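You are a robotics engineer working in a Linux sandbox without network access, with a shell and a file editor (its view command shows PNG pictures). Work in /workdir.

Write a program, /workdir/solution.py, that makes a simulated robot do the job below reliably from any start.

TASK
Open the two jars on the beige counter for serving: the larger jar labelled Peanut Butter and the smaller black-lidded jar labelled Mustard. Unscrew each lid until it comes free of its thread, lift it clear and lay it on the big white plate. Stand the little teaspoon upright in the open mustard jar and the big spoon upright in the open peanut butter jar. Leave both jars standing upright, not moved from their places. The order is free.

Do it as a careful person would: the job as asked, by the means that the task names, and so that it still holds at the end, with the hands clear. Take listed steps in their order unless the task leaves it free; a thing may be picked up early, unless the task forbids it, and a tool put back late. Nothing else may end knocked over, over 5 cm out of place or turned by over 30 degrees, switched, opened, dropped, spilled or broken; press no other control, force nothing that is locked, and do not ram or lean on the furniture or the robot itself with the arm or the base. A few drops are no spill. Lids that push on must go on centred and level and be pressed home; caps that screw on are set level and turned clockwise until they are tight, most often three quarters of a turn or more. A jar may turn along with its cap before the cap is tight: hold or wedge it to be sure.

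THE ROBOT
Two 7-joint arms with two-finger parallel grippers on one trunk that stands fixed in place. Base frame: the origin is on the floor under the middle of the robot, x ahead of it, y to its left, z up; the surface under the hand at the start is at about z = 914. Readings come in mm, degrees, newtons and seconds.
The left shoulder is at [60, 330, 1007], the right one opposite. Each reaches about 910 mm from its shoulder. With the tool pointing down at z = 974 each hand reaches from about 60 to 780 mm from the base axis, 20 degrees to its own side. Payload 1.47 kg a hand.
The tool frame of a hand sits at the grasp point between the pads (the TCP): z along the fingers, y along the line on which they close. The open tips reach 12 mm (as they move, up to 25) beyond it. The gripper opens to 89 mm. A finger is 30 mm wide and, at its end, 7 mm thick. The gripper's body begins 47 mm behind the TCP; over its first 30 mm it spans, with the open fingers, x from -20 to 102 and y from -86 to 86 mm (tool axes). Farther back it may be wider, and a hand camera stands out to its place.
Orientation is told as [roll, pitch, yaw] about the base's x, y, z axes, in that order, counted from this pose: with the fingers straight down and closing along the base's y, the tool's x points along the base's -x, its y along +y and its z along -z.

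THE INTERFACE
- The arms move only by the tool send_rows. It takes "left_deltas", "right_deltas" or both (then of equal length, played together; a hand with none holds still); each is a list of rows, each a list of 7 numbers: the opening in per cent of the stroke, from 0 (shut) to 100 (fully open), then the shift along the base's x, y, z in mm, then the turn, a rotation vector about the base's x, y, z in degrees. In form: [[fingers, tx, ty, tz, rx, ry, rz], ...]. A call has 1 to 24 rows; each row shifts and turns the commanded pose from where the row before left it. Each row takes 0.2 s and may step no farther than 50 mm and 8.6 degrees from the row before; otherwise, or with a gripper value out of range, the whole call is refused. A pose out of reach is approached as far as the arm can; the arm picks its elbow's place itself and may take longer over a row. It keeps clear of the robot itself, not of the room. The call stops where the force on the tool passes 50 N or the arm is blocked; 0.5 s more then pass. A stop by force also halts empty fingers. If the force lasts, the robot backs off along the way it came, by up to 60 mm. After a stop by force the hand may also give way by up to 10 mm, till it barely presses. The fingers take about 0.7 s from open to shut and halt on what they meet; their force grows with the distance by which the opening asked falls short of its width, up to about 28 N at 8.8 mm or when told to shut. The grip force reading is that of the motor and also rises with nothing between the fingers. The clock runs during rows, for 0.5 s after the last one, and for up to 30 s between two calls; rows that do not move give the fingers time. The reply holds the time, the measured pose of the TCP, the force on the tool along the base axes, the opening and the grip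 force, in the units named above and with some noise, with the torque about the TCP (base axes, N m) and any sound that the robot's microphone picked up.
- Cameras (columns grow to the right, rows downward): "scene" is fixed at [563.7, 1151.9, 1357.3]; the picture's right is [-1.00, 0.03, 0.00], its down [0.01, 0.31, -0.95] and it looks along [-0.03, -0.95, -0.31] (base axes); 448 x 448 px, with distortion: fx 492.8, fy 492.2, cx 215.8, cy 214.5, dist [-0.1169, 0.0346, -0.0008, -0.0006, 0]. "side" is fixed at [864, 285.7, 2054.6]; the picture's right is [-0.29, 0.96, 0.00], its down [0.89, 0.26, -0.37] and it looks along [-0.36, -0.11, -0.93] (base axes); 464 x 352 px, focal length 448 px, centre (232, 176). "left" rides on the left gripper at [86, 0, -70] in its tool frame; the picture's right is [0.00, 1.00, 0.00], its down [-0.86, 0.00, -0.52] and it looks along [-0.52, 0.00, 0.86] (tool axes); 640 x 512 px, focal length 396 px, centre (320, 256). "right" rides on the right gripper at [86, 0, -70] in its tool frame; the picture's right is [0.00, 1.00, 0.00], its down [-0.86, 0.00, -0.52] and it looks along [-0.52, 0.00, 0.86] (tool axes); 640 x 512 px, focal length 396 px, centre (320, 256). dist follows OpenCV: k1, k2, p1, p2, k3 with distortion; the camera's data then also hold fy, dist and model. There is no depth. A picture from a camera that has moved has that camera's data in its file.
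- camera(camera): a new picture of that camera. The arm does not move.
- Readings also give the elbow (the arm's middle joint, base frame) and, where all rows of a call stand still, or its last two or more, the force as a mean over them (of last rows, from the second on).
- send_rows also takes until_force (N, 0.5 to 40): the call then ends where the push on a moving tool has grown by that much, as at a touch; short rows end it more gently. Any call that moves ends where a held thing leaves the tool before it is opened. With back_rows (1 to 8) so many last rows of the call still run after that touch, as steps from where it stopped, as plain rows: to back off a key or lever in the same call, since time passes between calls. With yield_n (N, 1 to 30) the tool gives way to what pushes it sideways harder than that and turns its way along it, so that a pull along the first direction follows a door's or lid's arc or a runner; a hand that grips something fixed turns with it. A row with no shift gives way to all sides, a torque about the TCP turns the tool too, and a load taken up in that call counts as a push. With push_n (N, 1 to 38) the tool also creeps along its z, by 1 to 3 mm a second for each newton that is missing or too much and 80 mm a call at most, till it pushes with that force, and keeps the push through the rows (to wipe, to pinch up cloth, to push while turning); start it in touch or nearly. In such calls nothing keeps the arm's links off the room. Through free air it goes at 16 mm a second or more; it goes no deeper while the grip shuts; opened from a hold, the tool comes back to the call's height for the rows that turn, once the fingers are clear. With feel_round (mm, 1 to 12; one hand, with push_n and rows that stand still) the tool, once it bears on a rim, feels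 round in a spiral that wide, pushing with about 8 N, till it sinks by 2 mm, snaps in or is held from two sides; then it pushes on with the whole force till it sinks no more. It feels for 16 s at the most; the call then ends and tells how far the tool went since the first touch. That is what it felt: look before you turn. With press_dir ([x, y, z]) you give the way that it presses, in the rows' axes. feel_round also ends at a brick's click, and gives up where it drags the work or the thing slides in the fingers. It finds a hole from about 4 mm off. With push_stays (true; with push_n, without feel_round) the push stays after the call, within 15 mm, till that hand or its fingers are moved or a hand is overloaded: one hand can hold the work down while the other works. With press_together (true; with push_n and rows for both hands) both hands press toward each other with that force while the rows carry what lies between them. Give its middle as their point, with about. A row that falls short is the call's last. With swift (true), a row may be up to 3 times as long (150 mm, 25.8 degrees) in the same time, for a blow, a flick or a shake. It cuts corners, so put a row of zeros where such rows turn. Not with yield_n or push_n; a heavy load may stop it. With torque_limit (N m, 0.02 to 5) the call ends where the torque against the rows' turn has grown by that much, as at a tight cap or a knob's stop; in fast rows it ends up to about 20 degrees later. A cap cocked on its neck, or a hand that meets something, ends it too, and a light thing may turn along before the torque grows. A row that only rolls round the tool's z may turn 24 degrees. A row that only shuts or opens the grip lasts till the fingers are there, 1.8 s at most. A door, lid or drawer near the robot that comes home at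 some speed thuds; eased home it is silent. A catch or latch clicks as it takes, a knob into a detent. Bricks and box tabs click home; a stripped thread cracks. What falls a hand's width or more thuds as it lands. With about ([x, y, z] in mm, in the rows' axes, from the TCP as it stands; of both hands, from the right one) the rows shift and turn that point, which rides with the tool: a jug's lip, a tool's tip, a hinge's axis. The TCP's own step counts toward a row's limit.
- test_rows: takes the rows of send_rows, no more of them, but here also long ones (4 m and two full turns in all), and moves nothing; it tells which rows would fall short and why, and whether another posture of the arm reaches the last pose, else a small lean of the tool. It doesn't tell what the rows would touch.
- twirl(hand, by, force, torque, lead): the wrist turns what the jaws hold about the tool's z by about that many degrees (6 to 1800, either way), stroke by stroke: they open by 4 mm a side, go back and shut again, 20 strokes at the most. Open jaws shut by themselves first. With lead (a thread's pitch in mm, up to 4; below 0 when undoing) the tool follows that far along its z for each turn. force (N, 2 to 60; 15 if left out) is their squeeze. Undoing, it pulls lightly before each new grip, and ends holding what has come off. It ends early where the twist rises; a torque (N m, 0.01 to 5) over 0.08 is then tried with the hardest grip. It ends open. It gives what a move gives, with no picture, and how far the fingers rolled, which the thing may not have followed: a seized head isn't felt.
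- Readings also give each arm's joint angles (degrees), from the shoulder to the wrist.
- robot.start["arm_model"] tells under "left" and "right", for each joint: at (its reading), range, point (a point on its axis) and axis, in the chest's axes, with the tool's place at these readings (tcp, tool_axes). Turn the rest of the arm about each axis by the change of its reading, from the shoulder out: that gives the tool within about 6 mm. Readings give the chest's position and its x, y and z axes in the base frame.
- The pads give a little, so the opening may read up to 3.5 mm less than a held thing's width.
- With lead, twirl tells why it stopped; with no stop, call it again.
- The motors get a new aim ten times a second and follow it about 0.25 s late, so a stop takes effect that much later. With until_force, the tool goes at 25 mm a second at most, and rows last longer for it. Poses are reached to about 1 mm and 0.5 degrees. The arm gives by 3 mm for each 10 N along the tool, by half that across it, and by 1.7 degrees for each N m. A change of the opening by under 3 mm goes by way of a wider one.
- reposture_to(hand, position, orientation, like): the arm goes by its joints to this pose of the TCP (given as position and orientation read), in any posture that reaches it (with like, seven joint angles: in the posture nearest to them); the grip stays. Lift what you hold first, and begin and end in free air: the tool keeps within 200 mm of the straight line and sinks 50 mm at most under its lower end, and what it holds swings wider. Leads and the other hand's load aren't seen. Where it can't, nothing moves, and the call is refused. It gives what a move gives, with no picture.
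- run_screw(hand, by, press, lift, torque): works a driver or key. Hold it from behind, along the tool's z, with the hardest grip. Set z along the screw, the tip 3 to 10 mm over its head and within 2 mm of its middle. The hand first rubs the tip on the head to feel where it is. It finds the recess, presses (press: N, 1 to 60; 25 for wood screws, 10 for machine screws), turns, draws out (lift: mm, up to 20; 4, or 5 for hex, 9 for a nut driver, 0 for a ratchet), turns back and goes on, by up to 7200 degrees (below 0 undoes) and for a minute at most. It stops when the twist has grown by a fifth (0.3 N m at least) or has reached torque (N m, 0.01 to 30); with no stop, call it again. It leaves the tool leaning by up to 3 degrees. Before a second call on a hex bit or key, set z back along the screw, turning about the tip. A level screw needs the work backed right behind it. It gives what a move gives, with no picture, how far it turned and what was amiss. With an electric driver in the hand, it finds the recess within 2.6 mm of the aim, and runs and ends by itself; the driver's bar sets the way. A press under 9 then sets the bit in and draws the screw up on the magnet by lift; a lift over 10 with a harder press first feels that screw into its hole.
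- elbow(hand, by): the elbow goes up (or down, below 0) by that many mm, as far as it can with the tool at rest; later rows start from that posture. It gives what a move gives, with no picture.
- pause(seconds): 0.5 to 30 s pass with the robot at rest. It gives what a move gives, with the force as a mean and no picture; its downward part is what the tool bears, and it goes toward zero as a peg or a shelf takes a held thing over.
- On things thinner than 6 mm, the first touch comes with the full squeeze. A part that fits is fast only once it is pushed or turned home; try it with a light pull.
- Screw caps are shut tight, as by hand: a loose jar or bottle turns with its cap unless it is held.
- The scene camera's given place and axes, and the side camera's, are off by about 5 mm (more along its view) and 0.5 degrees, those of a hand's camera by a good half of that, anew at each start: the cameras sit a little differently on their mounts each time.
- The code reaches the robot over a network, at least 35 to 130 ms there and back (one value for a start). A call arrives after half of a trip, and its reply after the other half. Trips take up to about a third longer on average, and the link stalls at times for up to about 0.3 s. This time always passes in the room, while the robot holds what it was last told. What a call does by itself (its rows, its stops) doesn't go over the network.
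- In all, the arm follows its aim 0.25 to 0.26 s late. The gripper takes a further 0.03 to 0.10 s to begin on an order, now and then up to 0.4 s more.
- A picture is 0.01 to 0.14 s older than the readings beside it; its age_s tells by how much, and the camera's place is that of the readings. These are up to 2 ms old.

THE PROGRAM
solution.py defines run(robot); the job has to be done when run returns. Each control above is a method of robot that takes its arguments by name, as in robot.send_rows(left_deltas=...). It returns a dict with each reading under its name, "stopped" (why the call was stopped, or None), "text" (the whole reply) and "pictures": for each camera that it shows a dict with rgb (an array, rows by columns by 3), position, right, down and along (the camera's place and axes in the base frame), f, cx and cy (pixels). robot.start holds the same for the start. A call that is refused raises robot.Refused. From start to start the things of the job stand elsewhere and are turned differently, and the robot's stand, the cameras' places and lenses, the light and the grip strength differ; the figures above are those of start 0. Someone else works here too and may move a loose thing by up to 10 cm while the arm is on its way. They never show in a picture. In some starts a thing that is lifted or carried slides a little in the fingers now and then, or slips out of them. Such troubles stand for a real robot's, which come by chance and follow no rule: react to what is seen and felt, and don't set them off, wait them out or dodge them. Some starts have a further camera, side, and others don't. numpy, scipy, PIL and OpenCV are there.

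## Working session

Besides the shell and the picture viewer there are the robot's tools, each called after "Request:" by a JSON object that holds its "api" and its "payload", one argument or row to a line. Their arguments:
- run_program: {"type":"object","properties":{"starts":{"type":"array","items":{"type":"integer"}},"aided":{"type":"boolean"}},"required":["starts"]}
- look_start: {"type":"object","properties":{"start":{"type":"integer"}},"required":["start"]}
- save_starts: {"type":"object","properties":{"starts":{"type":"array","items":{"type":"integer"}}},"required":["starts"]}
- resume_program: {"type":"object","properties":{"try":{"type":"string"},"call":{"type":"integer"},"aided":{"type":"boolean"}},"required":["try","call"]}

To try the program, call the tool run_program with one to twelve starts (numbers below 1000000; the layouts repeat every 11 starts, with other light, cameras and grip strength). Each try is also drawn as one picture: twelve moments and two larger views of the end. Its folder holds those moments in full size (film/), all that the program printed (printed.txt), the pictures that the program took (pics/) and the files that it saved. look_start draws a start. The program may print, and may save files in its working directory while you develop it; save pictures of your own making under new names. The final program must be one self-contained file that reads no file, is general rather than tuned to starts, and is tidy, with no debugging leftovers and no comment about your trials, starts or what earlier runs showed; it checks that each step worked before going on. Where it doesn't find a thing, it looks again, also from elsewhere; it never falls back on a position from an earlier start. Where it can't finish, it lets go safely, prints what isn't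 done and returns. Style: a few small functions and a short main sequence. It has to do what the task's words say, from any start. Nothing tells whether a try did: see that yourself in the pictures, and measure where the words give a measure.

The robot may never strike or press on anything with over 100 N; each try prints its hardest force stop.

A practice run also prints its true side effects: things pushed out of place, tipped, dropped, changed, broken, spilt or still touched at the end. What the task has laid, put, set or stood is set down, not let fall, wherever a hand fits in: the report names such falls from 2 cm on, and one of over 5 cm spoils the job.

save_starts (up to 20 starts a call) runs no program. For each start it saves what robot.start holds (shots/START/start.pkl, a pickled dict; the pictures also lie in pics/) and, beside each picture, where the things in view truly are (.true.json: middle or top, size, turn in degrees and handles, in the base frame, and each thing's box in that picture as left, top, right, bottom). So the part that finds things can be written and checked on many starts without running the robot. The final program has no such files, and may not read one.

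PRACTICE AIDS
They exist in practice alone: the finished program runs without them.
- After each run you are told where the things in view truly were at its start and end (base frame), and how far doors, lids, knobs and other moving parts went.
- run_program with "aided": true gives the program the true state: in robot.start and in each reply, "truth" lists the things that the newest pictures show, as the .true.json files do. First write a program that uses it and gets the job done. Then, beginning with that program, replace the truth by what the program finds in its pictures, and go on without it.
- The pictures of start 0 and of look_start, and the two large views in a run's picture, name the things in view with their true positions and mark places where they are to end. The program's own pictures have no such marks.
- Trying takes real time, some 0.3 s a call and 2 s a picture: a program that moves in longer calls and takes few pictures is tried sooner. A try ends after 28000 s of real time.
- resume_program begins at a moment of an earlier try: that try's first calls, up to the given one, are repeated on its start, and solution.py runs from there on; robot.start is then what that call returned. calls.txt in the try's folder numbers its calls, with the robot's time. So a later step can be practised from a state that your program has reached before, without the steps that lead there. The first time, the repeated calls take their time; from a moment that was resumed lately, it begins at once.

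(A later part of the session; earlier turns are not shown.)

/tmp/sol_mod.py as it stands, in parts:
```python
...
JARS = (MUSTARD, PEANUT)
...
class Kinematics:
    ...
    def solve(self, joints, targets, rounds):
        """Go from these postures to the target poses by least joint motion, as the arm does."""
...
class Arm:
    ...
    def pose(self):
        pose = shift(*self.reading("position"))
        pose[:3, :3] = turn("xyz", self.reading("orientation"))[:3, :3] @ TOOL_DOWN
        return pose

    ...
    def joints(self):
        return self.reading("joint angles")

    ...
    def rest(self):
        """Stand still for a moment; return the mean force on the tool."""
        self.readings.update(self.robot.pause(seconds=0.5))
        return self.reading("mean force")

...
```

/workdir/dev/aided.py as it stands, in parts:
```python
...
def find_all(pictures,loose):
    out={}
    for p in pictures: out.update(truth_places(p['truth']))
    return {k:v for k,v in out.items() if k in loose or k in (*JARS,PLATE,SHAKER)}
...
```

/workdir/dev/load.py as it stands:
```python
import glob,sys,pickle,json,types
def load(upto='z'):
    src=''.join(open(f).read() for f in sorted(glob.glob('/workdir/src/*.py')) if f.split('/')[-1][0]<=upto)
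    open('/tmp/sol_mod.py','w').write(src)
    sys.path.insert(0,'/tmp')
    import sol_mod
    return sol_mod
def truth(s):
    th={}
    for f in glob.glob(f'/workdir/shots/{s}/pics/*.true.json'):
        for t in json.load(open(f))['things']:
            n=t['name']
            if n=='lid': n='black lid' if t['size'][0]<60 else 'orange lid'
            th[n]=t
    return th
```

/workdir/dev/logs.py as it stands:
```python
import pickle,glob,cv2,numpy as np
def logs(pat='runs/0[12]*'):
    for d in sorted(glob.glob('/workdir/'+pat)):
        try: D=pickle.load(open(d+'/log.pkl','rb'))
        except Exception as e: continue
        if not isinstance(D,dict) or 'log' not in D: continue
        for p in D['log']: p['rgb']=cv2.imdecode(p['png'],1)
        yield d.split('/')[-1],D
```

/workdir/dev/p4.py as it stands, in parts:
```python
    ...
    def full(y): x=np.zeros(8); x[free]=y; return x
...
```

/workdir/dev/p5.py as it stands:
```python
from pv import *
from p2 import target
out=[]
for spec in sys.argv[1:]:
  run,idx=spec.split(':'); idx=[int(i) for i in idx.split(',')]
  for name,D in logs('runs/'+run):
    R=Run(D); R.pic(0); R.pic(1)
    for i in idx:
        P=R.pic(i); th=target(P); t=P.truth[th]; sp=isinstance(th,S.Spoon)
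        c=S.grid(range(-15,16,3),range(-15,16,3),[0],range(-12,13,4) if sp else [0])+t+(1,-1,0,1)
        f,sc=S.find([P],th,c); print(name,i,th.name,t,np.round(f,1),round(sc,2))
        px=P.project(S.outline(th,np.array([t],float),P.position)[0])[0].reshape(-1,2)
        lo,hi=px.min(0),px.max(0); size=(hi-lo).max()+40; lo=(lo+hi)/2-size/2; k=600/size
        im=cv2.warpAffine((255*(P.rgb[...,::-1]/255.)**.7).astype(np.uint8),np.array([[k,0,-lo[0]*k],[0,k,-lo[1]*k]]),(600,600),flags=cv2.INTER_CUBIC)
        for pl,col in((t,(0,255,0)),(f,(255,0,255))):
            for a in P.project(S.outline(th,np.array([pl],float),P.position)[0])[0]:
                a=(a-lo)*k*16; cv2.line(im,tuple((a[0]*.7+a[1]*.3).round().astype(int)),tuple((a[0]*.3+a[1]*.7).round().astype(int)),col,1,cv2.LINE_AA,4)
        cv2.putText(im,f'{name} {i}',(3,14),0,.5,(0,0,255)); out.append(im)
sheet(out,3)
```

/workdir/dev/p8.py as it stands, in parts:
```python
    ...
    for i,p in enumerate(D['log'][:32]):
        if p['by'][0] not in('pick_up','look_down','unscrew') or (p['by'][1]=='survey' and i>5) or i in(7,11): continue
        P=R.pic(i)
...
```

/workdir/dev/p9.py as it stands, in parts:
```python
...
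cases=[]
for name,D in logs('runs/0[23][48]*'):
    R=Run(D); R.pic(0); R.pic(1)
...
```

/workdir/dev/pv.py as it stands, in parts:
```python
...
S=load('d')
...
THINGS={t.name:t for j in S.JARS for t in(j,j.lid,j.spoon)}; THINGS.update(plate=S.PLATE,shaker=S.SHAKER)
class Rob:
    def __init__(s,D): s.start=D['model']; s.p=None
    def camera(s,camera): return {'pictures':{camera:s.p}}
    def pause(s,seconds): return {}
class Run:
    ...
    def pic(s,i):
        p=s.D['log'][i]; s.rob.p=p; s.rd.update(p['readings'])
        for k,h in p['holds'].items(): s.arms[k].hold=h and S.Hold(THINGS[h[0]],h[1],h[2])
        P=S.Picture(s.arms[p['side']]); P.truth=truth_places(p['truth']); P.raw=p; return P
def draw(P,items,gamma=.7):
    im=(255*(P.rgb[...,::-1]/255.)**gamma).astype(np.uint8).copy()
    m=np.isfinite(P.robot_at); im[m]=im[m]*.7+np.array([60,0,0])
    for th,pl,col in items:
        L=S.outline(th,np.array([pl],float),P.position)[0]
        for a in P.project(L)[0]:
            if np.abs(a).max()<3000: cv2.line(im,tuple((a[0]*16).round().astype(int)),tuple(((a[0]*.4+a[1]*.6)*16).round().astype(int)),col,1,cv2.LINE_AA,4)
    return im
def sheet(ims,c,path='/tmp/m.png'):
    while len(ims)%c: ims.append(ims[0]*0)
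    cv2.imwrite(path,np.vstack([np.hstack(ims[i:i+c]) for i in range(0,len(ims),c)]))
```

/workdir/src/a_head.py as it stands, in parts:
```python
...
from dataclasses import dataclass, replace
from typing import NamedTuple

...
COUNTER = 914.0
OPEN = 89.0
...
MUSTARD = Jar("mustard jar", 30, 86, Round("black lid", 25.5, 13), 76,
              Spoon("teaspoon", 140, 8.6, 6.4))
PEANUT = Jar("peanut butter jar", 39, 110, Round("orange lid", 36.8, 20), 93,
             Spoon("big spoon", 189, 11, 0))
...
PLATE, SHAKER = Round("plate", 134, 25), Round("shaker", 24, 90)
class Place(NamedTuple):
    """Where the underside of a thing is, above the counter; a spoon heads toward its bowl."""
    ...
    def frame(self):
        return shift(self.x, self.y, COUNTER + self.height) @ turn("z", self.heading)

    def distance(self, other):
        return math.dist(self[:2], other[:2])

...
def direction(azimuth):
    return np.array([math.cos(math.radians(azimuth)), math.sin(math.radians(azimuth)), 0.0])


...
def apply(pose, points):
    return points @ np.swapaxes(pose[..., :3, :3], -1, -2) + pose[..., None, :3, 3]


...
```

```bash
cd /workdir; cat > src/d_see.py <<'E'
# ---------------------------------------------------------------- seeing

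# Outlines of round things: each is the silhouette of some level rings (radius, height).
RINGS = {
    MUSTARD.lid: [[(25, 1), (23.7, 10)]],
    PEANUT.lid: [[(36.5, 1), (36, 18)]],
    MUSTARD: [[(18.3, 85)], [(28, 3), (28, 60)]],
    PEANUT: [[(27.8, 109)], [(37.5, 3), (37.5, 85)]],
    PLATE: [[(135, 24)], [(78, 7)]],
    SHAKER: [[(21, 2), (17, 78)], [(17, 70)]]}
# One side (along, across, height) of a lying spoon that is 189 long.
SPOON_SIDE = np.array([(-95, 0, 2), (-92, 5.5, 1), (-68, 5.5, 1), (-45, 5, 3), (-22, 4, 8),
                       (0, 3, 12), (15, 2.5, 14), (30, 3.5, 13), (37, 11, 11), (46, 17, 10),
                       (59, 20, 10), (74, 18, 9), (87, 12.5, 10), (94, 4, 11), (94.5, 0, 10)])
# Edges of a fully open finger that stand out in the picture, in the tool frame.
FINGER_EDGES = np.array([[(14, 47.5, 11.2), (14, 51.5, 11.2)], [(9, 44.5, 11.2), (-12, 44.5, 11.2)],
                         [(-15.2, 44.5, 7), (-15.2, 44.5, -19)], [(14, 52.2, 9), (14, 52.2, -5)]])
SURE = 0.2


def grid(*axes):
    return np.stack(np.meshgrid(*axes, indexing="ij"), -1).reshape(-1, len(axes)).astype(float)


def pieces(corners, count):
    """Cut the lines that join the corners into short pieces (start, end)."""
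    points = np.linspace(corners[:-1], corners[1:], count + 1)
    return np.stack([points[:-1], points[1:]], -2).reshape(-1, 2, 3)


def top_rated(score, candidates, count):
    chunks = np.array_split(candidates, 1 + len(candidates) // 2000)
    return candidates[np.argsort(-np.concatenate([score(chunk) for chunk in chunks]))[:count]]


def refine(score, candidates, free, step):
    """The best of the candidates with its score, its free entries improved in shrinking steps."""
    moves = grid(*[range(-2, 3) if is_free else [0] for is_free in free])
    while step > 0.2:
        winners = top_rated(partial(score, step=step), candidates, 6)
        step /= 2
        candidates = np.unique((winners[:, None] + moves * step).reshape(-1, len(free)), axis=0)
    return winners[0], score(winners[:1], step=2 * step)[0]


class Picture:
    """What a hand's camera sees: colours, edges, and the depth at which the robot hides the view."""

    def __init__(self, arm):
        arm.rest()
        shot = arm.robot.camera(camera=arm.side)["pictures"][arm.side]
        self.position = np.array(shot["position"], float)
        self.axes = np.array([shot["right"], shot["down"], shot["along"]])
        self.focal, self.centre = shot["f"], np.array([shot["cx"], shot["cy"]])
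        levels = cv2.GaussianBlur(np.log(np.float32(shot["rgb"]) + 12), (0, 0), 0.9)
        self.edges, self.tints = edge_field(levels), lid_tints(levels)
        self.blurred, self.robot_depth = {}, np.full(self.edges.shape, np.inf)
        if arm.gap > OPEN - 1 and arm.camera_fit[1] < 0.4:
            arm.camera_fit = max(arm.camera_fit, self.fit_to_fingers(arm), key=lambda fit: fit[1])
        self.position += arm.pose[:3, :3] @ arm.camera_fit[0]
        self.mask_robot(arm)

    def fit_to_fingers(self, arm):
        """How far the camera sits off its nominal place on the hand, and the score of that."""
        lines = np.vstack([pieces(edge * (1, side, 1), 8) for edge in FINGER_EDGES for side in (-1, 1)])

        def score(offsets, step):
            seen = self.alignment(apply(arm.pose, lines - offsets[:, None, None]), max(3 * step, 1))
            return overall([seen])

        return refine(score, grid(range(-10, 11), range(-7, 8), range(-14, 15)), (1, 1, 1), 1)

    def mask_robot(self, arm):
        balls = [each.model.balls(each.joints[None], each.gap, each.load) for each in (arm, arm.other)]
        centres = (np.vstack([centres[0] for centres, _ in balls]) - self.position) @ self.axes.T
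        radii = np.concatenate([radii for _, radii in balls]) + 2
        rows, columns = self.edges.shape
        pixels = grid(range(2, rows, 4), range(2, columns, 4))[:, ::-1]
        rays = np.column_stack([(pixels - self.centre) / self.focal, np.ones(len(pixels))])
        rays /= np.linalg.norm(rays, axis=1, keepdims=True)
        tangents = (centres ** 2).sum(1) - radii ** 2
        hit = (rays @ centres.T > np.sqrt(np.abs(tangents))) & (tangents > 0)
        depths = np.where(hit, centres[:, 2], np.inf).min(1)
        self.robot_depth = depths.reshape(rows // 4, -1).repeat(4, 0).repeat(4, 1)

    def project(self, points):
        """Pixels (column, row) and depths of points."""
        local = (points.reshape(-1, 3) - self.position) @ self.axes.T
        local = local.reshape(points.shape)
        depths = np.maximum(local[..., 2:], 1)
        return local[..., :2] / depths * self.focal + self.centre, depths[..., 0]

    def sample(self, image, points):
        """Values of an image where the points show in it, NaN where they are out of sight."""
        pixels, depths = self.project(points)
        inside = np.clip(pixels, 0, np.array(image.shape[::-1]) - 1)
        where = np.rint(inside[..., 1]).astype(int), np.rint(inside[..., 0]).astype(int)
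        in_sight = (inside == pixels).all(-1) & (depths < self.robot_depth[where])
        return np.where(in_sight, image[where], np.nan)

    def alignment(self, lines, blur):
        """For short lines (..., 2, 3), from -1 to 1: how clearly an edge runs along each."""
        if blur not in self.blurred:
            self.blurred[blur] = gaussian_filter(self.edges, blur)
        ends = self.project(lines)[0]
        run = (ends[..., 1, :] - ends[..., 0, :]) @ (1, 1j) + 1e-9
        return -(self.sample(self.blurred[blur], lines.mean(-2)) * run.conj() / run).real


def edge_field(levels):
    """Thin ridges along the edges, as complex numbers with twice the angle of the gradient."""
    down, right = np.gradient(levels, axis=(0, 1))
    doubled = ((right + 1j * down) ** 2).mean(2)
    return doubled / (cv2.dilate(np.abs(doubled), np.ones((5, 5))) + 0.04 ** 2)


def lid_tints(levels):
    """For each lid an image, from 0 to 1, of how near the colours come to its own."""
    red, green, blue = np.moveaxis(levels - np.percentile(levels, 70, axis=(0, 1)), 2, 0)
    return {MUSTARD.lid: np.clip((-red - 0.4) / 0.7, 0, 1),
            PEANUT.lid: np.clip(np.minimum(red - blue - 0.2, 5 * (red - green)), 0, 1)}


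def placed(points, places):
    """Points (..., 3) of a thing, for each of its places (x, y, height, heading)."""
    x, y, height, heading = places.T.reshape(4, -1, *[1] * (points.ndim - 1))
    flat = (points[..., 0] + 1j * points[..., 1]) * np.exp(1j * np.radians(heading)) + x + 1j * y
    return np.stack([flat.real, flat.imag, COUNTER + height + points[..., 2]], -1)


def outline(thing, places, camera, every=1):
    """Short lines along the outline that a thing at each of the places shows to a camera."""
    if isinstance(thing, Spoon):
        sides = [pieces(SPOON_SIDE * (1, side, 1), 2) for side in (-1, 1)]
        return placed(np.vstack(sides)[::every] * thing.length / 189, places)
    circle = pieces(np.array([direction(azimuth) for azimuth in range(0, 361, 9)]), 1)[::every]
    toward = (camera[:2] - places[:, :2]) @ circle.mean(1)[:, :2].T
    below = camera[2] - COUNTER - places[:, 2, None, None]
    lines = []
    for rings in map(np.array, RINGS[thing]):
        outermost = rings[np.argmax((rings[:, 0] - toward[..., None]) / (below - rings[:, 1]), 2)]
        lines.append(circle * outermost[..., :1, None] + outermost[..., 1:, None] * (0, 0, 1))
    return np.concatenate(lines, 1) + placed(np.zeros((1, 1, 3)), places)


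def overall(views):
    """Mean of the values (picture, candidate, point) in sight; too few of them count against it."""
    seen = np.isfinite(views).sum(0)
    means = np.nansum(views, 0) / np.maximum(seen, 1)
    return means.sum(1) / np.maximum((seen > 0).sum(1), 0.6 * seen.shape[1])


def likeness(pictures, thing, places, step, every=1):
    """How well the pictures agree with a thing at each of the places, give or take a step."""
    views = np.full((len(pictures), *outline(thing, places[:1], np.zeros(3), every).shape[:2]), np.nan)
    views = views.repeat(len(places), 1)
    for view, picture in zip(views, pictures):
        pixels, depths = picture.project(placed(np.zeros(3), places))
        near = (np.abs(pixels - picture.centre) < picture.centre + 120).all(1)
        lines = outline(thing, places[near], picture.position, every)
        blur = round(max(0.6 * step, 0.5) * picture.focal / (picture.position[2] - COUNTER), 1)
        view[near] = picture.alignment(lines, blur)
        if thing in picture.tints:
            middles = lines.mean(-2)
            outward = (middles - placed(np.zeros((1, 3)), places[near])) * (1, 1, 0) / thing.radius
            inner, outer = (picture.sample(picture.tints[thing], middles + way * outward)
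                            for way in (-2 - step, 2 + step))
            view[near] = (view[near] + inner - outer) / 2
    return overall(views)


def fit(pictures, thing, candidates):
    """The place, near one of the candidates, that suits the pictures best, with its score."""
    free = (1, 1, 0, isinstance(thing, Spoon))
    place, score = refine(partial(likeness, pictures, thing), candidates, free, 3)
    return Place(*place.tolist()), score


def search(pictures, thing, *heights):
    """Like fit, with the whole counter as candidates."""
    places = grid(range(300, 1100, 4), range(-750, 850, 4), heights, [0])
    if isinstance(thing, Spoon):
        ridges = [np.abs(gaussian_filter(picture.edges, 3)) for picture in pictures]
        places = top_rated(lambda some: overall([
            picture.sample(ridge, placed(np.array([(0, 0, 10)]), some))
            for picture, ridge in zip(pictures, ridges)]), places, 2500)
        places = (places[:, None] + grid([0], [0], [0], range(0, 360, 4))).reshape(-1, 4)
    rough = partial(likeness, pictures, thing, step=4, every=5)
    return fit(pictures, thing, top_rated(rough, places, 1500))


E
sed -i 's/^from typing import NamedTuple/from functools import partial\nfrom typing import NamedTuple/' src/a_head.py
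sed -i 's/P.robot_at/P.robot_depth/g; s/im=(255\*(P.rgb/im=(255*(P.raw["rgb"]/' dev/pv.py; sed -i 's/P.rgb\[/P.raw["rgb"][/; s/S.find(/S.fit(/' dev/p5.py dev/p2.py
cd dev; cat > p10.py <<'E'
# surveys: true and false scores
from pv import *
import itertools
np.set_printoptions(suppress=True,linewidth=200)
def surveys(R):
    L=R.D['log']
    for k,g in itertools.groupby(range(len(L)),lambda i:L[i]['by'][1]=='survey'):
        g=list(g)
        if k and len(g)>=6: yield g[:6]
if __name__=='__main__':
  for name,D in logs(sys.argv[1]):
    R=Run(D); sv=list(surveys(R))
    for g in (sv[0],sv[-1]):
        Ps=[R.pic(i) for i in g]; T={}
        for P in Ps: T.update(P.truth)
        t0=time.time(); row=[]
        for th in THINGS.values():
            hs=[next((j.lid_seat for j in S.JARS if j.lid==th))  ,4] if 'lid' in th.name else [0]
            f,sc=S.search(Ps,th,*hs); t=T.get(th)
            d=f.distance(t) if t else -1
            row.append(f"{th.name[:5]} {sc:.2f} {'%.0f'%d if t else '--'}{'!' if d>8 or t and abs(t.height-f.height)>10 else ''}")
        print(name,g[0],' | '.join(row),f'{time.time()-t0:.0f}s',flush=True)
E
time python p10.py 'runs/024_start[0-3]'
```

```text
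024_start0 0 musta 0.25 5 | black 0.55 1 | teasp 0.39 2 | peanu 0.19 11! | orang 0.44 1 | big s 0.43 2 | plate 0.47 1 | shake 0.21 2 49s
024_start0 20 musta 0.31 2 | black 0.74 2 | teasp 0.32 -- | peanu 0.33 188! | orang 0.62 1 | big s 0.35 -- | plate 0.47 1 | shake 0.22 2 45s
024_start1 0 musta 0.25 9! | black 0.60 4 | teasp 0.40 801! | peanu 0.19 9! | orang 0.45 1 | big s 0.47 1 | plate 0.38 4 | shake 0.24 6 42s
024_start1 23 musta 0.26 4 | black 0.79 4 | teasp 0.40 -- | peanu 0.25 251! | orang 0.46 4 | big s 0.28 -- | plate 0.41 4 | shake 0.24 348! 43s
024_start2 0 musta 0.28 8 | black 0.64 1 | teasp 0.40 1 | peanu 0.22 10! | orang 0.56 1 | big s 0.35 1 | plate 0.41 1 | shake 0.24 1 46s
024_start2 20 musta 0.33 3 | black 0.56 3 | teasp 0.34 -- | peanu 0.37 404! | orang 0.50 2 | big s 0.34 -- | plate 0.39 1 | shake 0.24 1 41s
024_start3 0 musta 0.24 3 | black 0.52 1 | teasp 0.51 1067! | peanu 0.22 9! | orang 0.51 2 | big s 0.45 4 | plate 0.44 2 | shake 0.29 1 32s
024_start3 20 musta 0.30 1 | black 0.65 2 | teasp 0.50 -- | peanu 0.23 3 | orang 0.53 2 | big s 0.36 -- | plate 0.43 2 | shake 0.29 1 36s
real	5m46.624s
user	6m16.276s
sys	0m0.564s
```

```bash
cd /workdir; cat > src/d_see.py <<'E'
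# ---------------------------------------------------------------- seeing

# Outlines of round things: each is the silhouette of some level rings (radius, height).
RINGS = {
    MUSTARD.lid: [[(25, 1), (23.7, 10)]],
    PEANUT.lid: [[(36.5, 1), (36, 18)]],
    MUSTARD: [[(18.3, 85)], [(28, 3), (28, 60)]],
    PEANUT: [[(27.8, 109)], [(37.5, 3), (37.5, 85)]],
    PLATE: [[(135, 24)], [(78, 7)]],
    SHAKER: [[(21, 2), (17, 78)], [(17, 70)]]}
# One side (along, across, height) of a lying spoon that is 189 long: half handle, half bowl.
SPOON_SIDE = np.array([(-95, 0, 2), (-92, 5.5, 1), (-68, 5.5, 1), (-45, 5, 3), (-22, 4, 8),
                       (0, 3, 12), (15, 2.5, 14), (30, 3.5, 13), (37, 11, 11), (46, 17, 10),
                       (59, 20, 10), (74, 18, 9), (87, 12.5, 10), (94, 4, 11), (94.5, 0, 10)])
# Edges of a fully open finger that stand out in the picture, in the tool frame.
FINGER_EDGES = np.array([[(14, 47.5, 11.2), (14, 51.5, 11.2)], [(9, 44.5, 11.2), (-12, 44.5, 11.2)],
                         [(-15.2, 44.5, 7), (-15.2, 44.5, -19)], [(14, 52.2, 9), (14, 52.2, -5)]])
SURE = 0.2


def grid(*axes):
    return np.stack(np.meshgrid(*axes, indexing="ij"), -1).reshape(-1, len(axes)).astype(float)


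def pieces(starts, ends, count):
    """Lines and their mirror images in y, cut into short ones: (start or end, line, xyz)."""
    points = np.linspace(starts, ends, count + 1, axis=1)[:, :, None] * [(1, 1, 1), (1, -1, 1)]
    return np.stack([points[:, :-1], points[:, 1:]]).reshape(2, -1, 3)


def top_rated(score, candidates, count):
    chunks = np.array_split(candidates, 1 + len(candidates) // 2000)
    return candidates[np.argsort(-np.concatenate([score(chunk) for chunk in chunks]))[:count]]


def refine(score, candidates, free, step):
    """The best of the candidates with its score, its free entries improved in shrinking steps."""
    moves = grid(*[range(-2, 3) if is_free else [0] for is_free in free])
    while step > 0.2:
        winners = top_rated(partial(score, step=step), candidates, 6)
        step /= 2
        candidates = np.unique((winners[:, None] + moves * step).reshape(-1, len(free)), axis=0)
    return winners[0], score(winners[:1], step=2 * step)[0]


def overall(views):
    """Mean of the values (picture, candidate, point) in sight; too few of them count against it."""
    seen = np.isfinite(views).sum(0)
    means = np.nansum(views, 0) / np.maximum(seen, 1)
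    return means.sum(1) / np.maximum((seen > 0).sum(1), 0.6 * seen.shape[1])


def edge_field(levels):
    """Thin ridges along the edges, as vectors with twice the angle of the gradient."""
    down, right = np.gradient(levels, axis=(0, 1))
    doubled = ((right + 1j * down) ** 2).mean(2)
    doubled /= cv2.dilate(np.abs(doubled), np.ones((5, 5))) + 0.04 ** 2
    return np.dstack([doubled.real, doubled.imag])


def lid_tints(levels):
    """For each lid an image, from 0 to 1, of how near the colours come to its own."""
    red, green, blue = cv2.split(levels - np.float32(np.percentile(levels, 70, axis=(0, 1))))
    return {MUSTARD.lid: np.clip((-red - 0.4) / 0.7, 0, 1),
            PEANUT.lid: np.clip(np.minimum(red - blue - 0.2, 5 * (red - green)), 0, 1)}


class Picture:
    """What a hand's camera sees: edges, tints and how deep the view is free of the robot."""

    def __init__(self, arm):
        arm.rest()
        shot = arm.robot.camera(camera=arm.side)["pictures"][arm.side]
        lens = np.array([(shot["f"], 0, shot["cx"]), (0, shot["f"], shot["cy"]), (0, 0, 1)])
        self.matrix = lens @ [shot["right"], shot["down"], shot["along"]]
        self.position, self.focal = np.array(shot["position"], float), shot["f"]
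        levels = cv2.GaussianBlur(np.log(np.float32(shot["rgb"]) + 12), (0, 0), 0.9)
        self.tints, self.fields = lid_tints(levels), {0: edge_field(levels)}
        self.free_depth = np.full(levels.shape[:2], np.inf, np.float32)
        if arm.gap > OPEN - 1 and arm.camera_fit[1] < 0.4:
            arm.camera_fit = max(arm.camera_fit, self.fit_to_fingers(arm), key=lambda fit: fit[1])
        self.position += arm.pose[:3, :3] @ arm.camera_fit[0]
        self.mask_out(arm)
        self.mask_out(arm.other)

    def fit_to_fingers(self, arm):
        """How far the camera sits off its nominal place on the hand, and the score of that."""
        def score(offsets, step):
            lines = pieces(*FINGER_EDGES.swapaxes(0, 1), 8)[:, None] - offsets[:, None]
            return overall([self.alignment(apply(arm.pose, lines), max(3 * step, 1))])

        return refine(score, grid(range(-10, 11), range(-7, 8), range(-14, 15)), (1, 1, 1), 1)

    def mask_out(self, arm):
        centres, radii = arm.model.balls(arm.joints[None], arm.gap, arm.load)
        centres = centres[0] - self.position
        rows, columns = self.free_depth.shape
        pixels = grid(range(2, rows, 4), range(2, columns, 4), [1])[:, (1, 0, 2)]
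        rays = np.linalg.solve(self.matrix, pixels.T)
        tangents = (centres ** 2).sum(1, keepdims=True) - (radii[:, None] + 2) ** 2
        hits = centres @ rays / np.linalg.norm(rays, axis=0) > np.sqrt(np.abs(tangents))
        depths = np.where(hits & (tangents > 0), centres @ self.matrix[2, :, None], np.inf).min(0)
        depths = depths.reshape(rows // 4, -1).repeat(4, 0).repeat(4, 1)
        np.minimum(self.free_depth, depths, out=self.free_depth)

    def project(self, points):
        """Columns, rows and depths of points (candidate, point, xyz)."""
        matrix = np.column_stack([self.matrix, -self.matrix @ self.position])
        columns, rows, depths = cv2.split(cv2.transform(np.float32(points), matrix))
        depths = np.maximum(depths, 1)
        return columns / depths, rows / depths, depths

    def sample(self, image, points):
        """The channels of an image where the points show in it, NaN for those out of sight."""
        *pixels, depths = self.project(points)
        in_sight = depths < cv2.remap(self.free_depth, *pixels, cv2.INTER_NEAREST)
        return np.where(in_sight, cv2.split(cv2.remap(image, *pixels, cv2.INTER_LINEAR)), np.nan)

    def edges(self, blur):
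        if blur not in self.fields:
            self.fields[blur] = cv2.GaussianBlur(self.fields[0], (0, 0), blur)
        return self.fields[blur]

    def alignment(self, lines, blur):
        """For short lines, from -1 to 1: how clearly an edge runs along each."""
        right, down, _ = np.subtract(self.project(lines[1]), self.project(lines[0]))
        cosine, sine = self.sample(self.edges(blur), lines.mean(0))
        along = cosine * (down ** 2 - right ** 2) - 2 * sine * right * down
        return along / (down ** 2 + right ** 2 + 1e-6)


def placed(points, places):
    """A thing's points (..., point, xyz) at each of its places (x, y, height, heading)."""
    x, y, height, heading = places.T[..., None]
    flat = (points[..., None, :, :2] @ (1, 1j)) * np.exp(1j * np.radians(heading)) + x + 1j * y
    return np.stack([flat.real, flat.imag, COUNTER + height + points[..., None, :, 2]], -1)


def outline(thing, places, camera, every=1):
    """Short lines along the outline that a thing at each of the places shows to a camera."""
    if isinstance(thing, Spoon):
        side = SPOON_SIDE * thing.length / 189
        return placed(pieces(side[:-1], side[1:], 2)[:, ::every], places)
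    circle = np.array([[direction(azimuth + half) for azimuth in range(0, 360, 9 * every)]
                       for half in (-3, 3)])[:, None]
    toward = (camera - places[:, :3]) @ circle.mean(0)[0].T
    below = camera[2] - COUNTER - places[:, 2, None, None]
    lines = []
    for rings in map(np.array, RINGS[thing]):
        outermost = rings[np.argmax((rings[:, 0] - toward[..., None]) / (below - rings[:, 1]), 2)]
        lines.append(circle * outermost[..., :1] + outermost[..., 1:] * (0, 0, 1))
    return np.concatenate(lines, 2) + places[:, None, :3] + (0, 0, COUNTER)


def likeness(pictures, thing, places, step, every=1):
    """How well the pictures agree with a thing at each of the places, give or take a step."""
    views = []
    for picture in pictures:
        lines = outline(thing, places, picture.position, every)
        blur = max(0.6 * step, 0.5) * picture.focal / (picture.position[2] - COUNTER)
        views.append(picture.alignment(lines, max(blur, 0.8)))
        if thing in picture.tints:
            outward = (lines[0] - places[:, None, :3]) * (1, 1, 0) * (2 + step) / thing.radius
            inner, outer = (picture.sample(picture.tints[thing], lines[0] + way * outward)[0]
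                            for way in (-1, 1))
            views[-1] = (views[-1] + inner - outer) / 2
    if isinstance(thing, Spoon):
        handle, bowl = (overall(half).clip(0) for half in np.array_split(views, 2, axis=2))
        return np.sqrt(handle * bowl)
    return overall(views)


def fit(pictures, thing, candidates):
    """The place, near one of the candidates, that suits the pictures best, with its score."""
    free = (1, 1, 0, isinstance(thing, Spoon))
    place, score = refine(partial(likeness, pictures, thing), candidates, free, 3)
    return Place(*place.tolist()), score


def search(pictures, thing, places):
    """Like fit, for very many places; a spoon may head anywhere."""
    if isinstance(thing, Spoon):
        def ridge(some):
            necks = placed(np.array([(0, 0, 10)]), some)
            return overall([np.hypot(*each.sample(each.edges(3), necks)) for each in pictures])

        places = top_rated(ridge, places, len(places) // 30)
        places = (places[:, None] + grid([0], [0], [0], range(0, 360, 4))).reshape(-1, 4)
    rough = partial(likeness, pictures, thing, step=4, every=5)
    return fit(pictures, thing, top_rated(rough, places, 1500))


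E
sed -i '/from scipy.ndimage import gaussian_filter/d' src/a_head.py
python - <<'E'
p='dev/pv.py'; s=open(p).read()
a=s.index("def draw("); b=s.index("def sheet(")
s=s[:a]+'''def px(P,th,pl):
    L=S.outline(th,np.array([pl],float),P.position)
    return np.stack([np.stack(P.project(l)[:2],-1)[0] for l in L],1)
def draw(P,items,gamma=.7):
    im=(255*(P.raw['rgb'][...,::-1]/255.)**gamma).astype(np.uint8).copy()
    m=np.isfinite(P.free_depth); im[m]=im[m]*.7+np.array([60,0,0])
    for th,pl,col in items:
        for a in px(P,th,pl):
            if np.abs(a).max()<3000: cv2.line(im,tuple((a[0]*16).round().astype(int)),tuple(((a[0]*.4+a[1]*.6)*16).round().astype(int)),col,1,cv2.LINE_AA,4)
    return im
def zoom(P,items,n=600,pad=40):
    q=px(P,*items[0][:2]).reshape(-1,2); lo,hi=q.min(0),q.max(0); size=(hi-lo).max()+pad; lo=(lo+hi)/2-size/2; k=n/size
    im=cv2.warpAffine((255*(P.raw['rgb'][...,::-1]/255.)**.7).astype(np.uint8),np.array([[k,0,-lo[0]*k],[0,k,-lo[1]*k]]),(n,n),flags=cv2.INTER_CUBIC)
    for th,pl,col in items:
        for a in px(P,th,pl):
            a=(a-lo)*k*16
            if np.abs(a).max()<1e6: cv2.line(im,tuple((a[0]*.8+a[1]*.2).round().astype(int)),tuple((a[0]*.2+a[1]*.8).round().astype(int)),col,1,cv2.LINE_AA,4)
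    return im
def seen(P,th,pl): return np.isfinite(P.alignment(S.outline(th,np.array([pl],float),P.position),1.)).mean()
'''+s[b:]
open(p,'w').write(s)
E
cd dev; cat > p11.py <<'E'
from pv import *
out={k:[] for k in('shaker','mustard jar','peanut butter jar')}
for name,D in logs('runs/024_start[0-3]'):
    R=Run(D); n=len(D['log'])
    for i in range(n-6,n):
        P=R.pic(i)
        for k in out:
            th=THINGS[k]
            if th in P.truth and seen(P,th,P.truth[th])>.95: out[k].append(zoom(P,[(th,P.truth[th],(0,255,0))],300,50))
sheet(sum((v[:6] for v in out.values()),[]),6)
E
python p11.py
```

```text
(no output)
```

View /tmp/m.png

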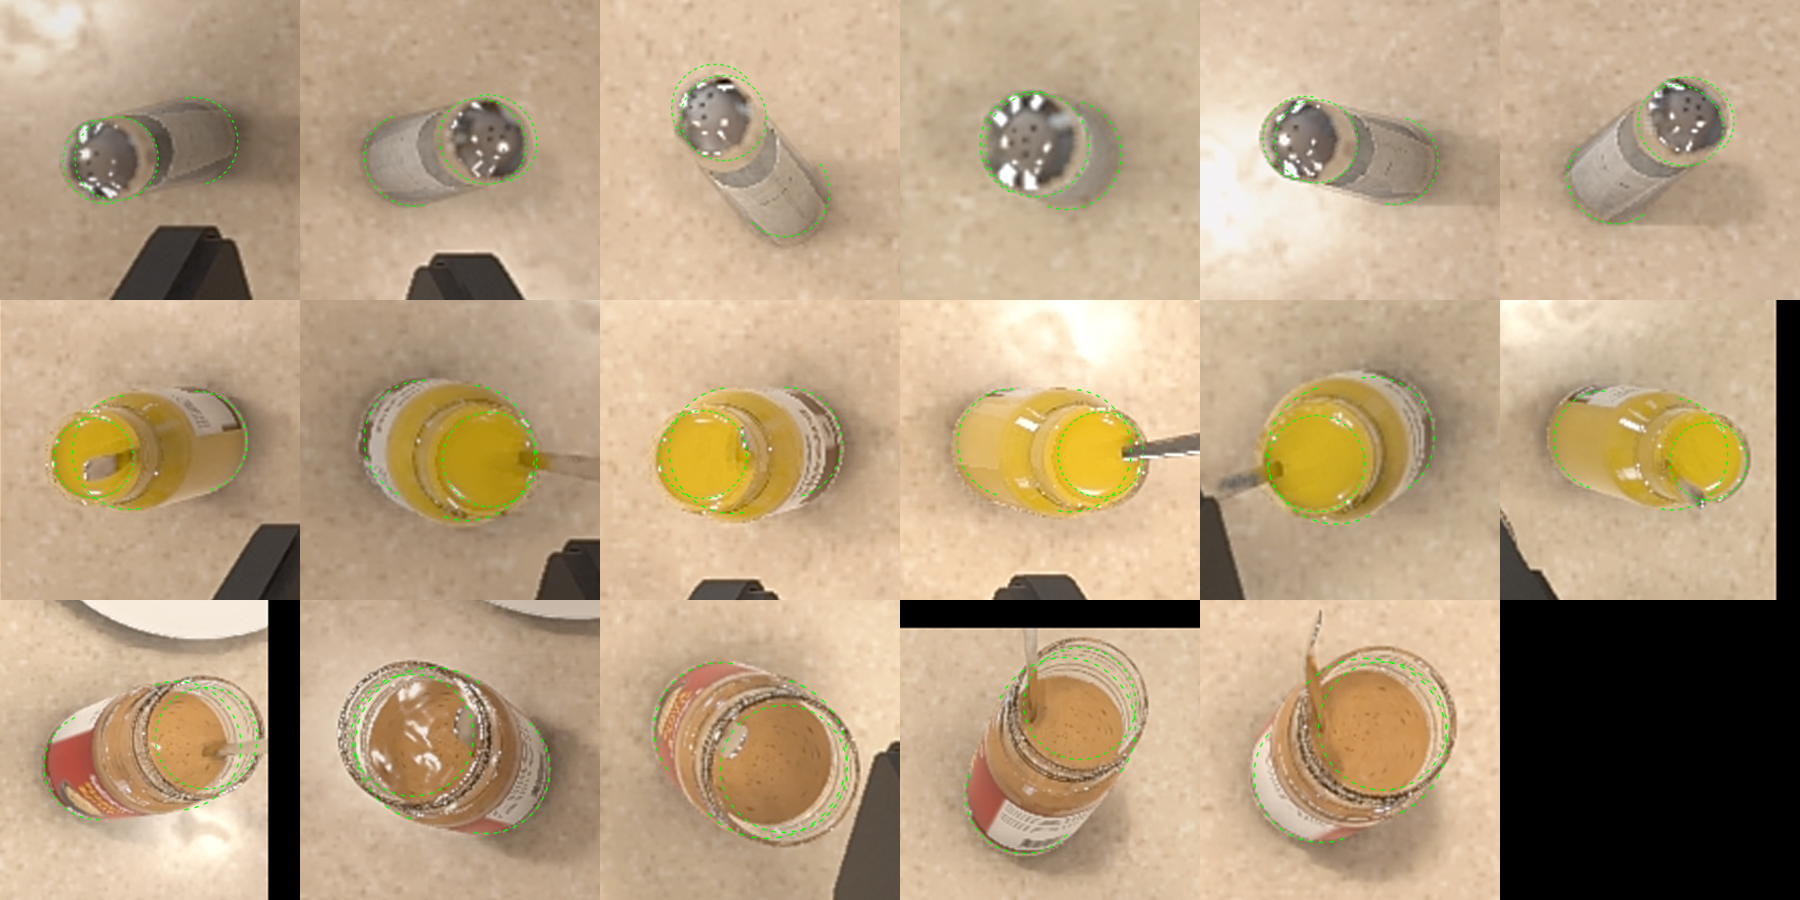

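```bash
cd /workdir/dev; cat > p12.py <<'E'
from pv import *
from collections import defaultdict
acc=defaultdict(list); rs=np.arange(10,44,.5); hs=np.arange(0,116,3)
az=np.arange(0,360,9); C=np.array([[S.direction(a+h) for a in az] for h in(-3,3)])
RH=S.grid(hs,rs)
for name,D in logs('runs/0[23][48]*'):
    R=Run(D); n=len(D['log']); R.pic(0); R.pic(1)
    for i in range(14,n):
        p=D['log'][i]
        if p['by'][0]!='look_down' or 34<i<n-6: continue
        P=R.pic(i)
        for th in (S.SHAKER,S.MUSTARD,S.PEANUT):
            if th in P.truth and seen(P,th,P.truth[th])>.99:
                t=P.truth[th]; L=C[:,None]*RH[None,:,1,None,None]+np.array([0,0,1])*RH[None,:,0,None,None]+(t[0],t[1],914)
                v=P.alignment(L,1.); near=C.mean(0)[:,:2]@(P.position[:2]-t[:2])>0
                top=p['by'][1]!='survey' and np.hypot(*(P.position[:2]-t[:2]))<40
                if top: acc[th.name,'top'].append(np.nanmean(v,1))
                else: acc[th.name,'near'].append(np.nanmean(v[:,near],1)); acc[th.name,'far'].append(np.nanmean(v[:,~near],1))
ims=[]
for k in sorted(acc):
    m=np.nanmean(acc[k],0).reshape(len(hs),-1); j=np.unravel_index(np.argmax(m),m.shape); print(k,len(acc[k]),m.max().round(2),hs[j[0]],rs[j[1]])
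    im=cv2.applyColorMap(cv2.resize((m[::-1].clip(0,.5)*510).astype(np.uint8),(len(rs)*6,len(hs)*12),interpolation=0),cv2.COLORMAP_VIRIDIS)
    for r in range(10,44,5): cv2.putText(im,str(r),((r-10)*12,460),0,.4,(255,255,255))
    for h in range(0,116,15): cv2.putText(im,str(h),(0,len(hs)*12-h*4-2),0,.4,(255,255,255))
    cv2.putText(im,str(k),(40,14),0,.5,(255,255,255)); ims.append(im)
sheet(ims,4)
E
python p12.py 2>&1 | grep -v Warn
```

```text
  else: acc[th.name,'near'].append(np.nanmean(v[:,near],1)); acc[th.name,'far'].append(np.nanmean(v[:,~near],1))
('mustard jar', 'far') 52 0.26 84 19.5
('mustard jar', 'near') 52 0.36 51 28.0
('mustard jar', 'top') 24 0.4 99 17.5
('peanut butter jar', 'far') 35 0.31 84 30.5
('peanut butter jar', 'near') 35 0.31 12 38.5
('peanut butter jar', 'top') 20 0.45 84 30.5
('shaker', 'far') 35 0.15 75 16.5
('shaker', 'near') 35 0.26 0 21.5
```

View /tmp/m.png

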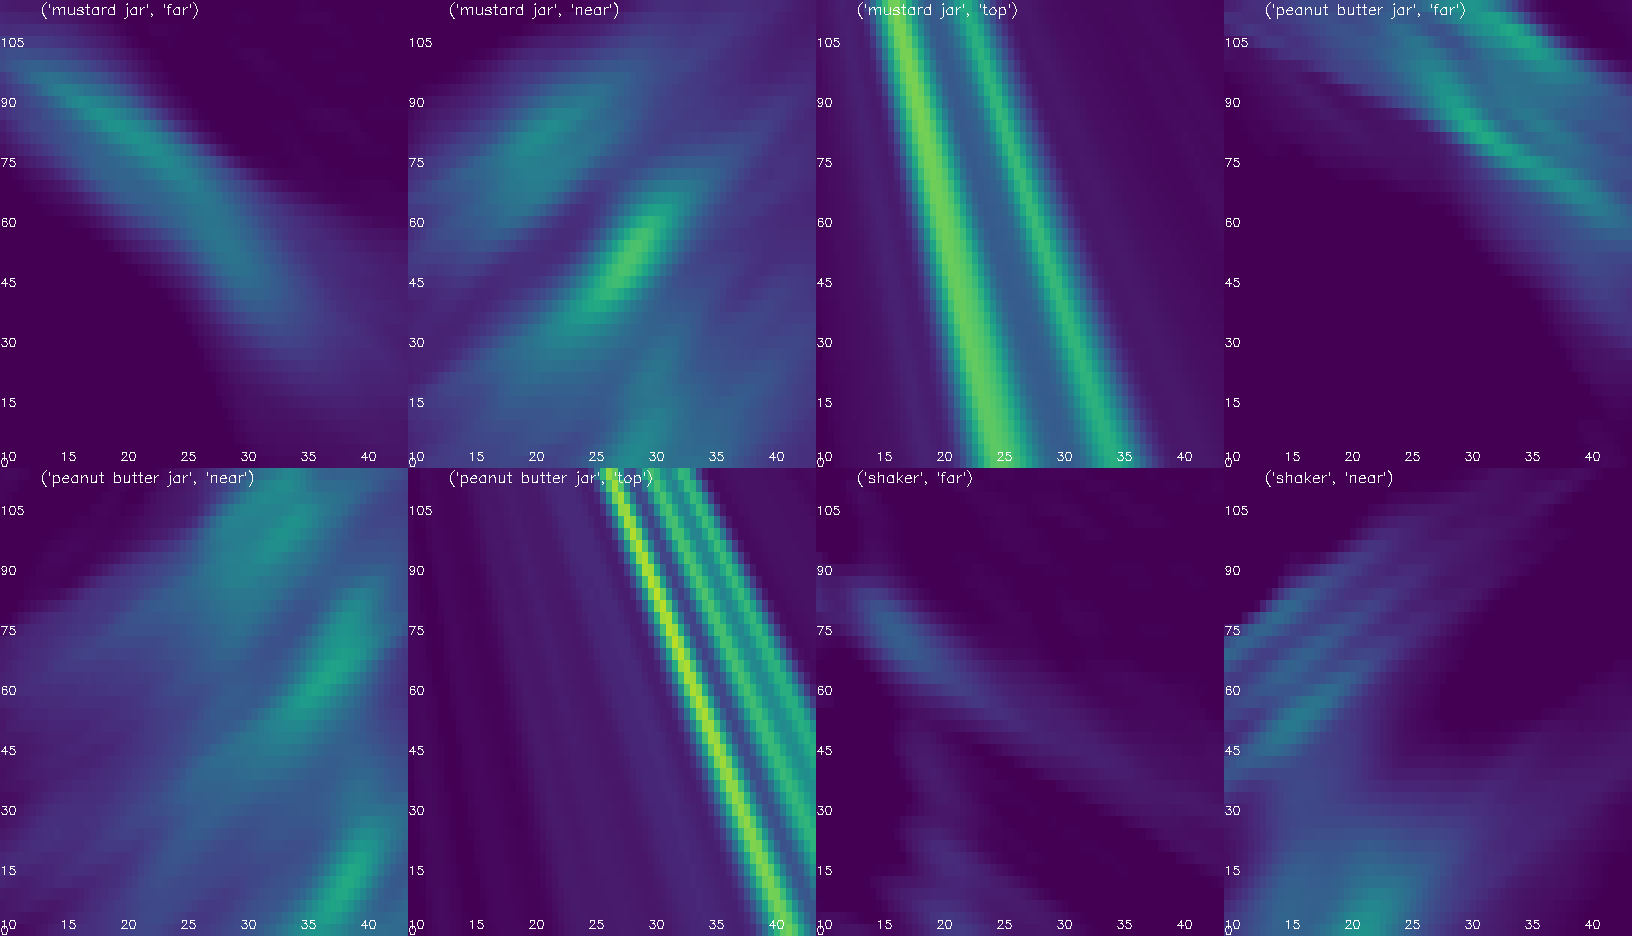

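```bash
cd /workdir; python - <<'E'
p='src/d_see.py'; s=open(p).read()
s=s.replace("[[(18.3, 85)], [(28, 3), (28, 60)]]","[[(19, 84)], [(28.5, 53)]]").replace("[[(27.8, 109)], [(37.5, 3), (37.5, 85)]]","[[(30.5, 84)], [(38.5, 12), (33, 107)]]")
s=s.replace("[[(21, 2), (17, 78)], [(17, 70)]]","[[(21.5, 0), (16.5, 75)], [(16, 54), (16.5, 75)]]")
s+='''def find_all(pictures, wanted):
    """The places of those wanted things that show; none is sought where another one is."""
    everywhere = grid(range(320, 1040, 4), range(-700, 820, 4), [0], [0])
    seats = {jar.lid: (jar.lid_seat, 4) for jar in JARS}
    found, scores = {}, {}
    for thing in wanted:
        if thing in found:
            continue
        spots = everywhere
        for other, place in found.items():
            if isinstance(other, Round) and (other != PLATE or thing in (*JARS, SHAKER)):
                spots = spots[np.hypot(*(spots[:, :2] - place[:2]).T) > other.radius + 8]
        spots = np.vstack([spots + (0, 0, height, 0) for height in seats.get(thing, [0])])
        place, scores[thing] = search(pictures, thing, spots)
        found[thing] = place
        if place.height > 50:
            found[next(jar for jar in JARS if jar.lid == thing)] = Place(place.x, place.y)
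    return found, scores


'''
open(p,'w').write(s)
E
cd dev; cat > p10.py <<'E'
# surveys: true and false scores
from pv import *
import itertools
np.set_printoptions(suppress=True,linewidth=200)
def surveys(R):
    L=R.D['log']
    for k,g in itertools.groupby(range(len(L)),lambda i:L[i]['by'][1]=='survey'):
        g=list(g)
        if k and len(g)>=6: yield g[:6]
ORDER=[S.PLATE,S.MUSTARD.lid,S.PEANUT.lid,*S.JARS,S.SHAKER,S.MUSTARD.spoon,S.PEANUT.spoon]
if __name__=='__main__':
  for name,D in logs(sys.argv[1]):
    R=Run(D); sv=list(surveys(R))
    for g in sv[:3]+sv[3:][-1:]:
        Ps=[R.pic(i) for i in g]; T={}
        for P in Ps: T.update(P.truth)
        t0=time.time(); row=[]
        F,SC=S.find_all(Ps,ORDER)
        for th in ORDER:
            f=F[th]; t=T.get(th); d=f.distance(t) if t else -1; sc=SC.get(th,9.99)
            bad=d>8 or t and (abs(t.height-f.height)>10 or isinstance(th,S.Spoon) and abs((f.heading-t.heading+180)%360-180)>5)
            row.append(f"{th.name[:5]} {sc:.2f} {'%2.0f'%d if t else '--'}{'!' if bad else ' '}")
        print('%-12s%3d'%(name,g[0]),'|'.join(row),f'{time.time()-t0:.0f}s',flush=True)
E
export OMP_NUM_THREADS=1 OPENBLAS_NUM_THREADS=1; time python p10.py 'runs/024_start[0-1]'
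```

```text
024_start0    0 plate 0.36  1 |black 0.54  1 |orang 0.37  1 |musta 9.99  1 |peanu 9.99  1 |shake 0.27  0 |teasp 0.36 523!|big s 0.33 11! 21s
024_start0   20 plate 0.36  1 |black 0.68  2 |orang 0.54  1 |musta 0.37  2 |peanu 0.27  2 |shake 0.29  0 |teasp 0.23 -- |big s 0.23 --  23s
024_start1    0 plate 0.31  3 |black 0.59  3 |orang 0.41  2 |musta 9.99  3 |peanu 9.99  2 |shake 0.21  4 |teasp 0.29 802!|big s 0.36  5! 18s
024_start1   23 plate 0.33  4 |black 0.73  4 |orang 0.42  4 |musta 0.31  3 |peanu 0.26  2 |shake 0.22  4 |teasp 0.21 -- |big s 0.21 --  26s
real	1m34.109s
user	1m32.790s
sys	0m1.091s
```

```bash
cd /workdir/dev; cat > p13.py <<'E'
from pv import *
rows=[]
def feats(rgb):
    lv=cv2.GaussianBlur(np.log(np.float32(rgb)+12),(0,0),.7)
    bg=np.log(np.float32(cv2.medianBlur(rgb,61))+12); d=lv-bg
    dark=np.clip(np.abs(d[...,0])/.5,0,1); chroma=np.clip((d[...,2]-d[...,0])/.2,0,1)
    gy,gx=np.gradient(lv[...,0]); g=np.clip(np.hypot(gx,gy)/.12,0,1)
    return dark,chroma,g
for name,D in logs('runs/024*'):
    R=Run(D); n=0
    for i in range(6):
        P=R.pic(i)
        for th in (S.MUSTARD.spoon,S.PEANUT.spoon):
            if th in P.truth and seen(P,th,P.truth[th])>.99 and n<2:
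                n+=1; c=px(P,th,P.truth[th]).mean((0,1)); rgb=P.raw['rgb']
                ims=[rgb[...,::-1]]+[np.dstack([(f*255).astype(np.uint8)]*3) for f in feats(rgb)]
                rows+=[cv2.getRectSubPix(np.ascontiguousarray(im),(160,160),tuple(map(float,c))) for im in ims]
sheet(rows,12)
E
python p13.py
```

```text
(no output)
```

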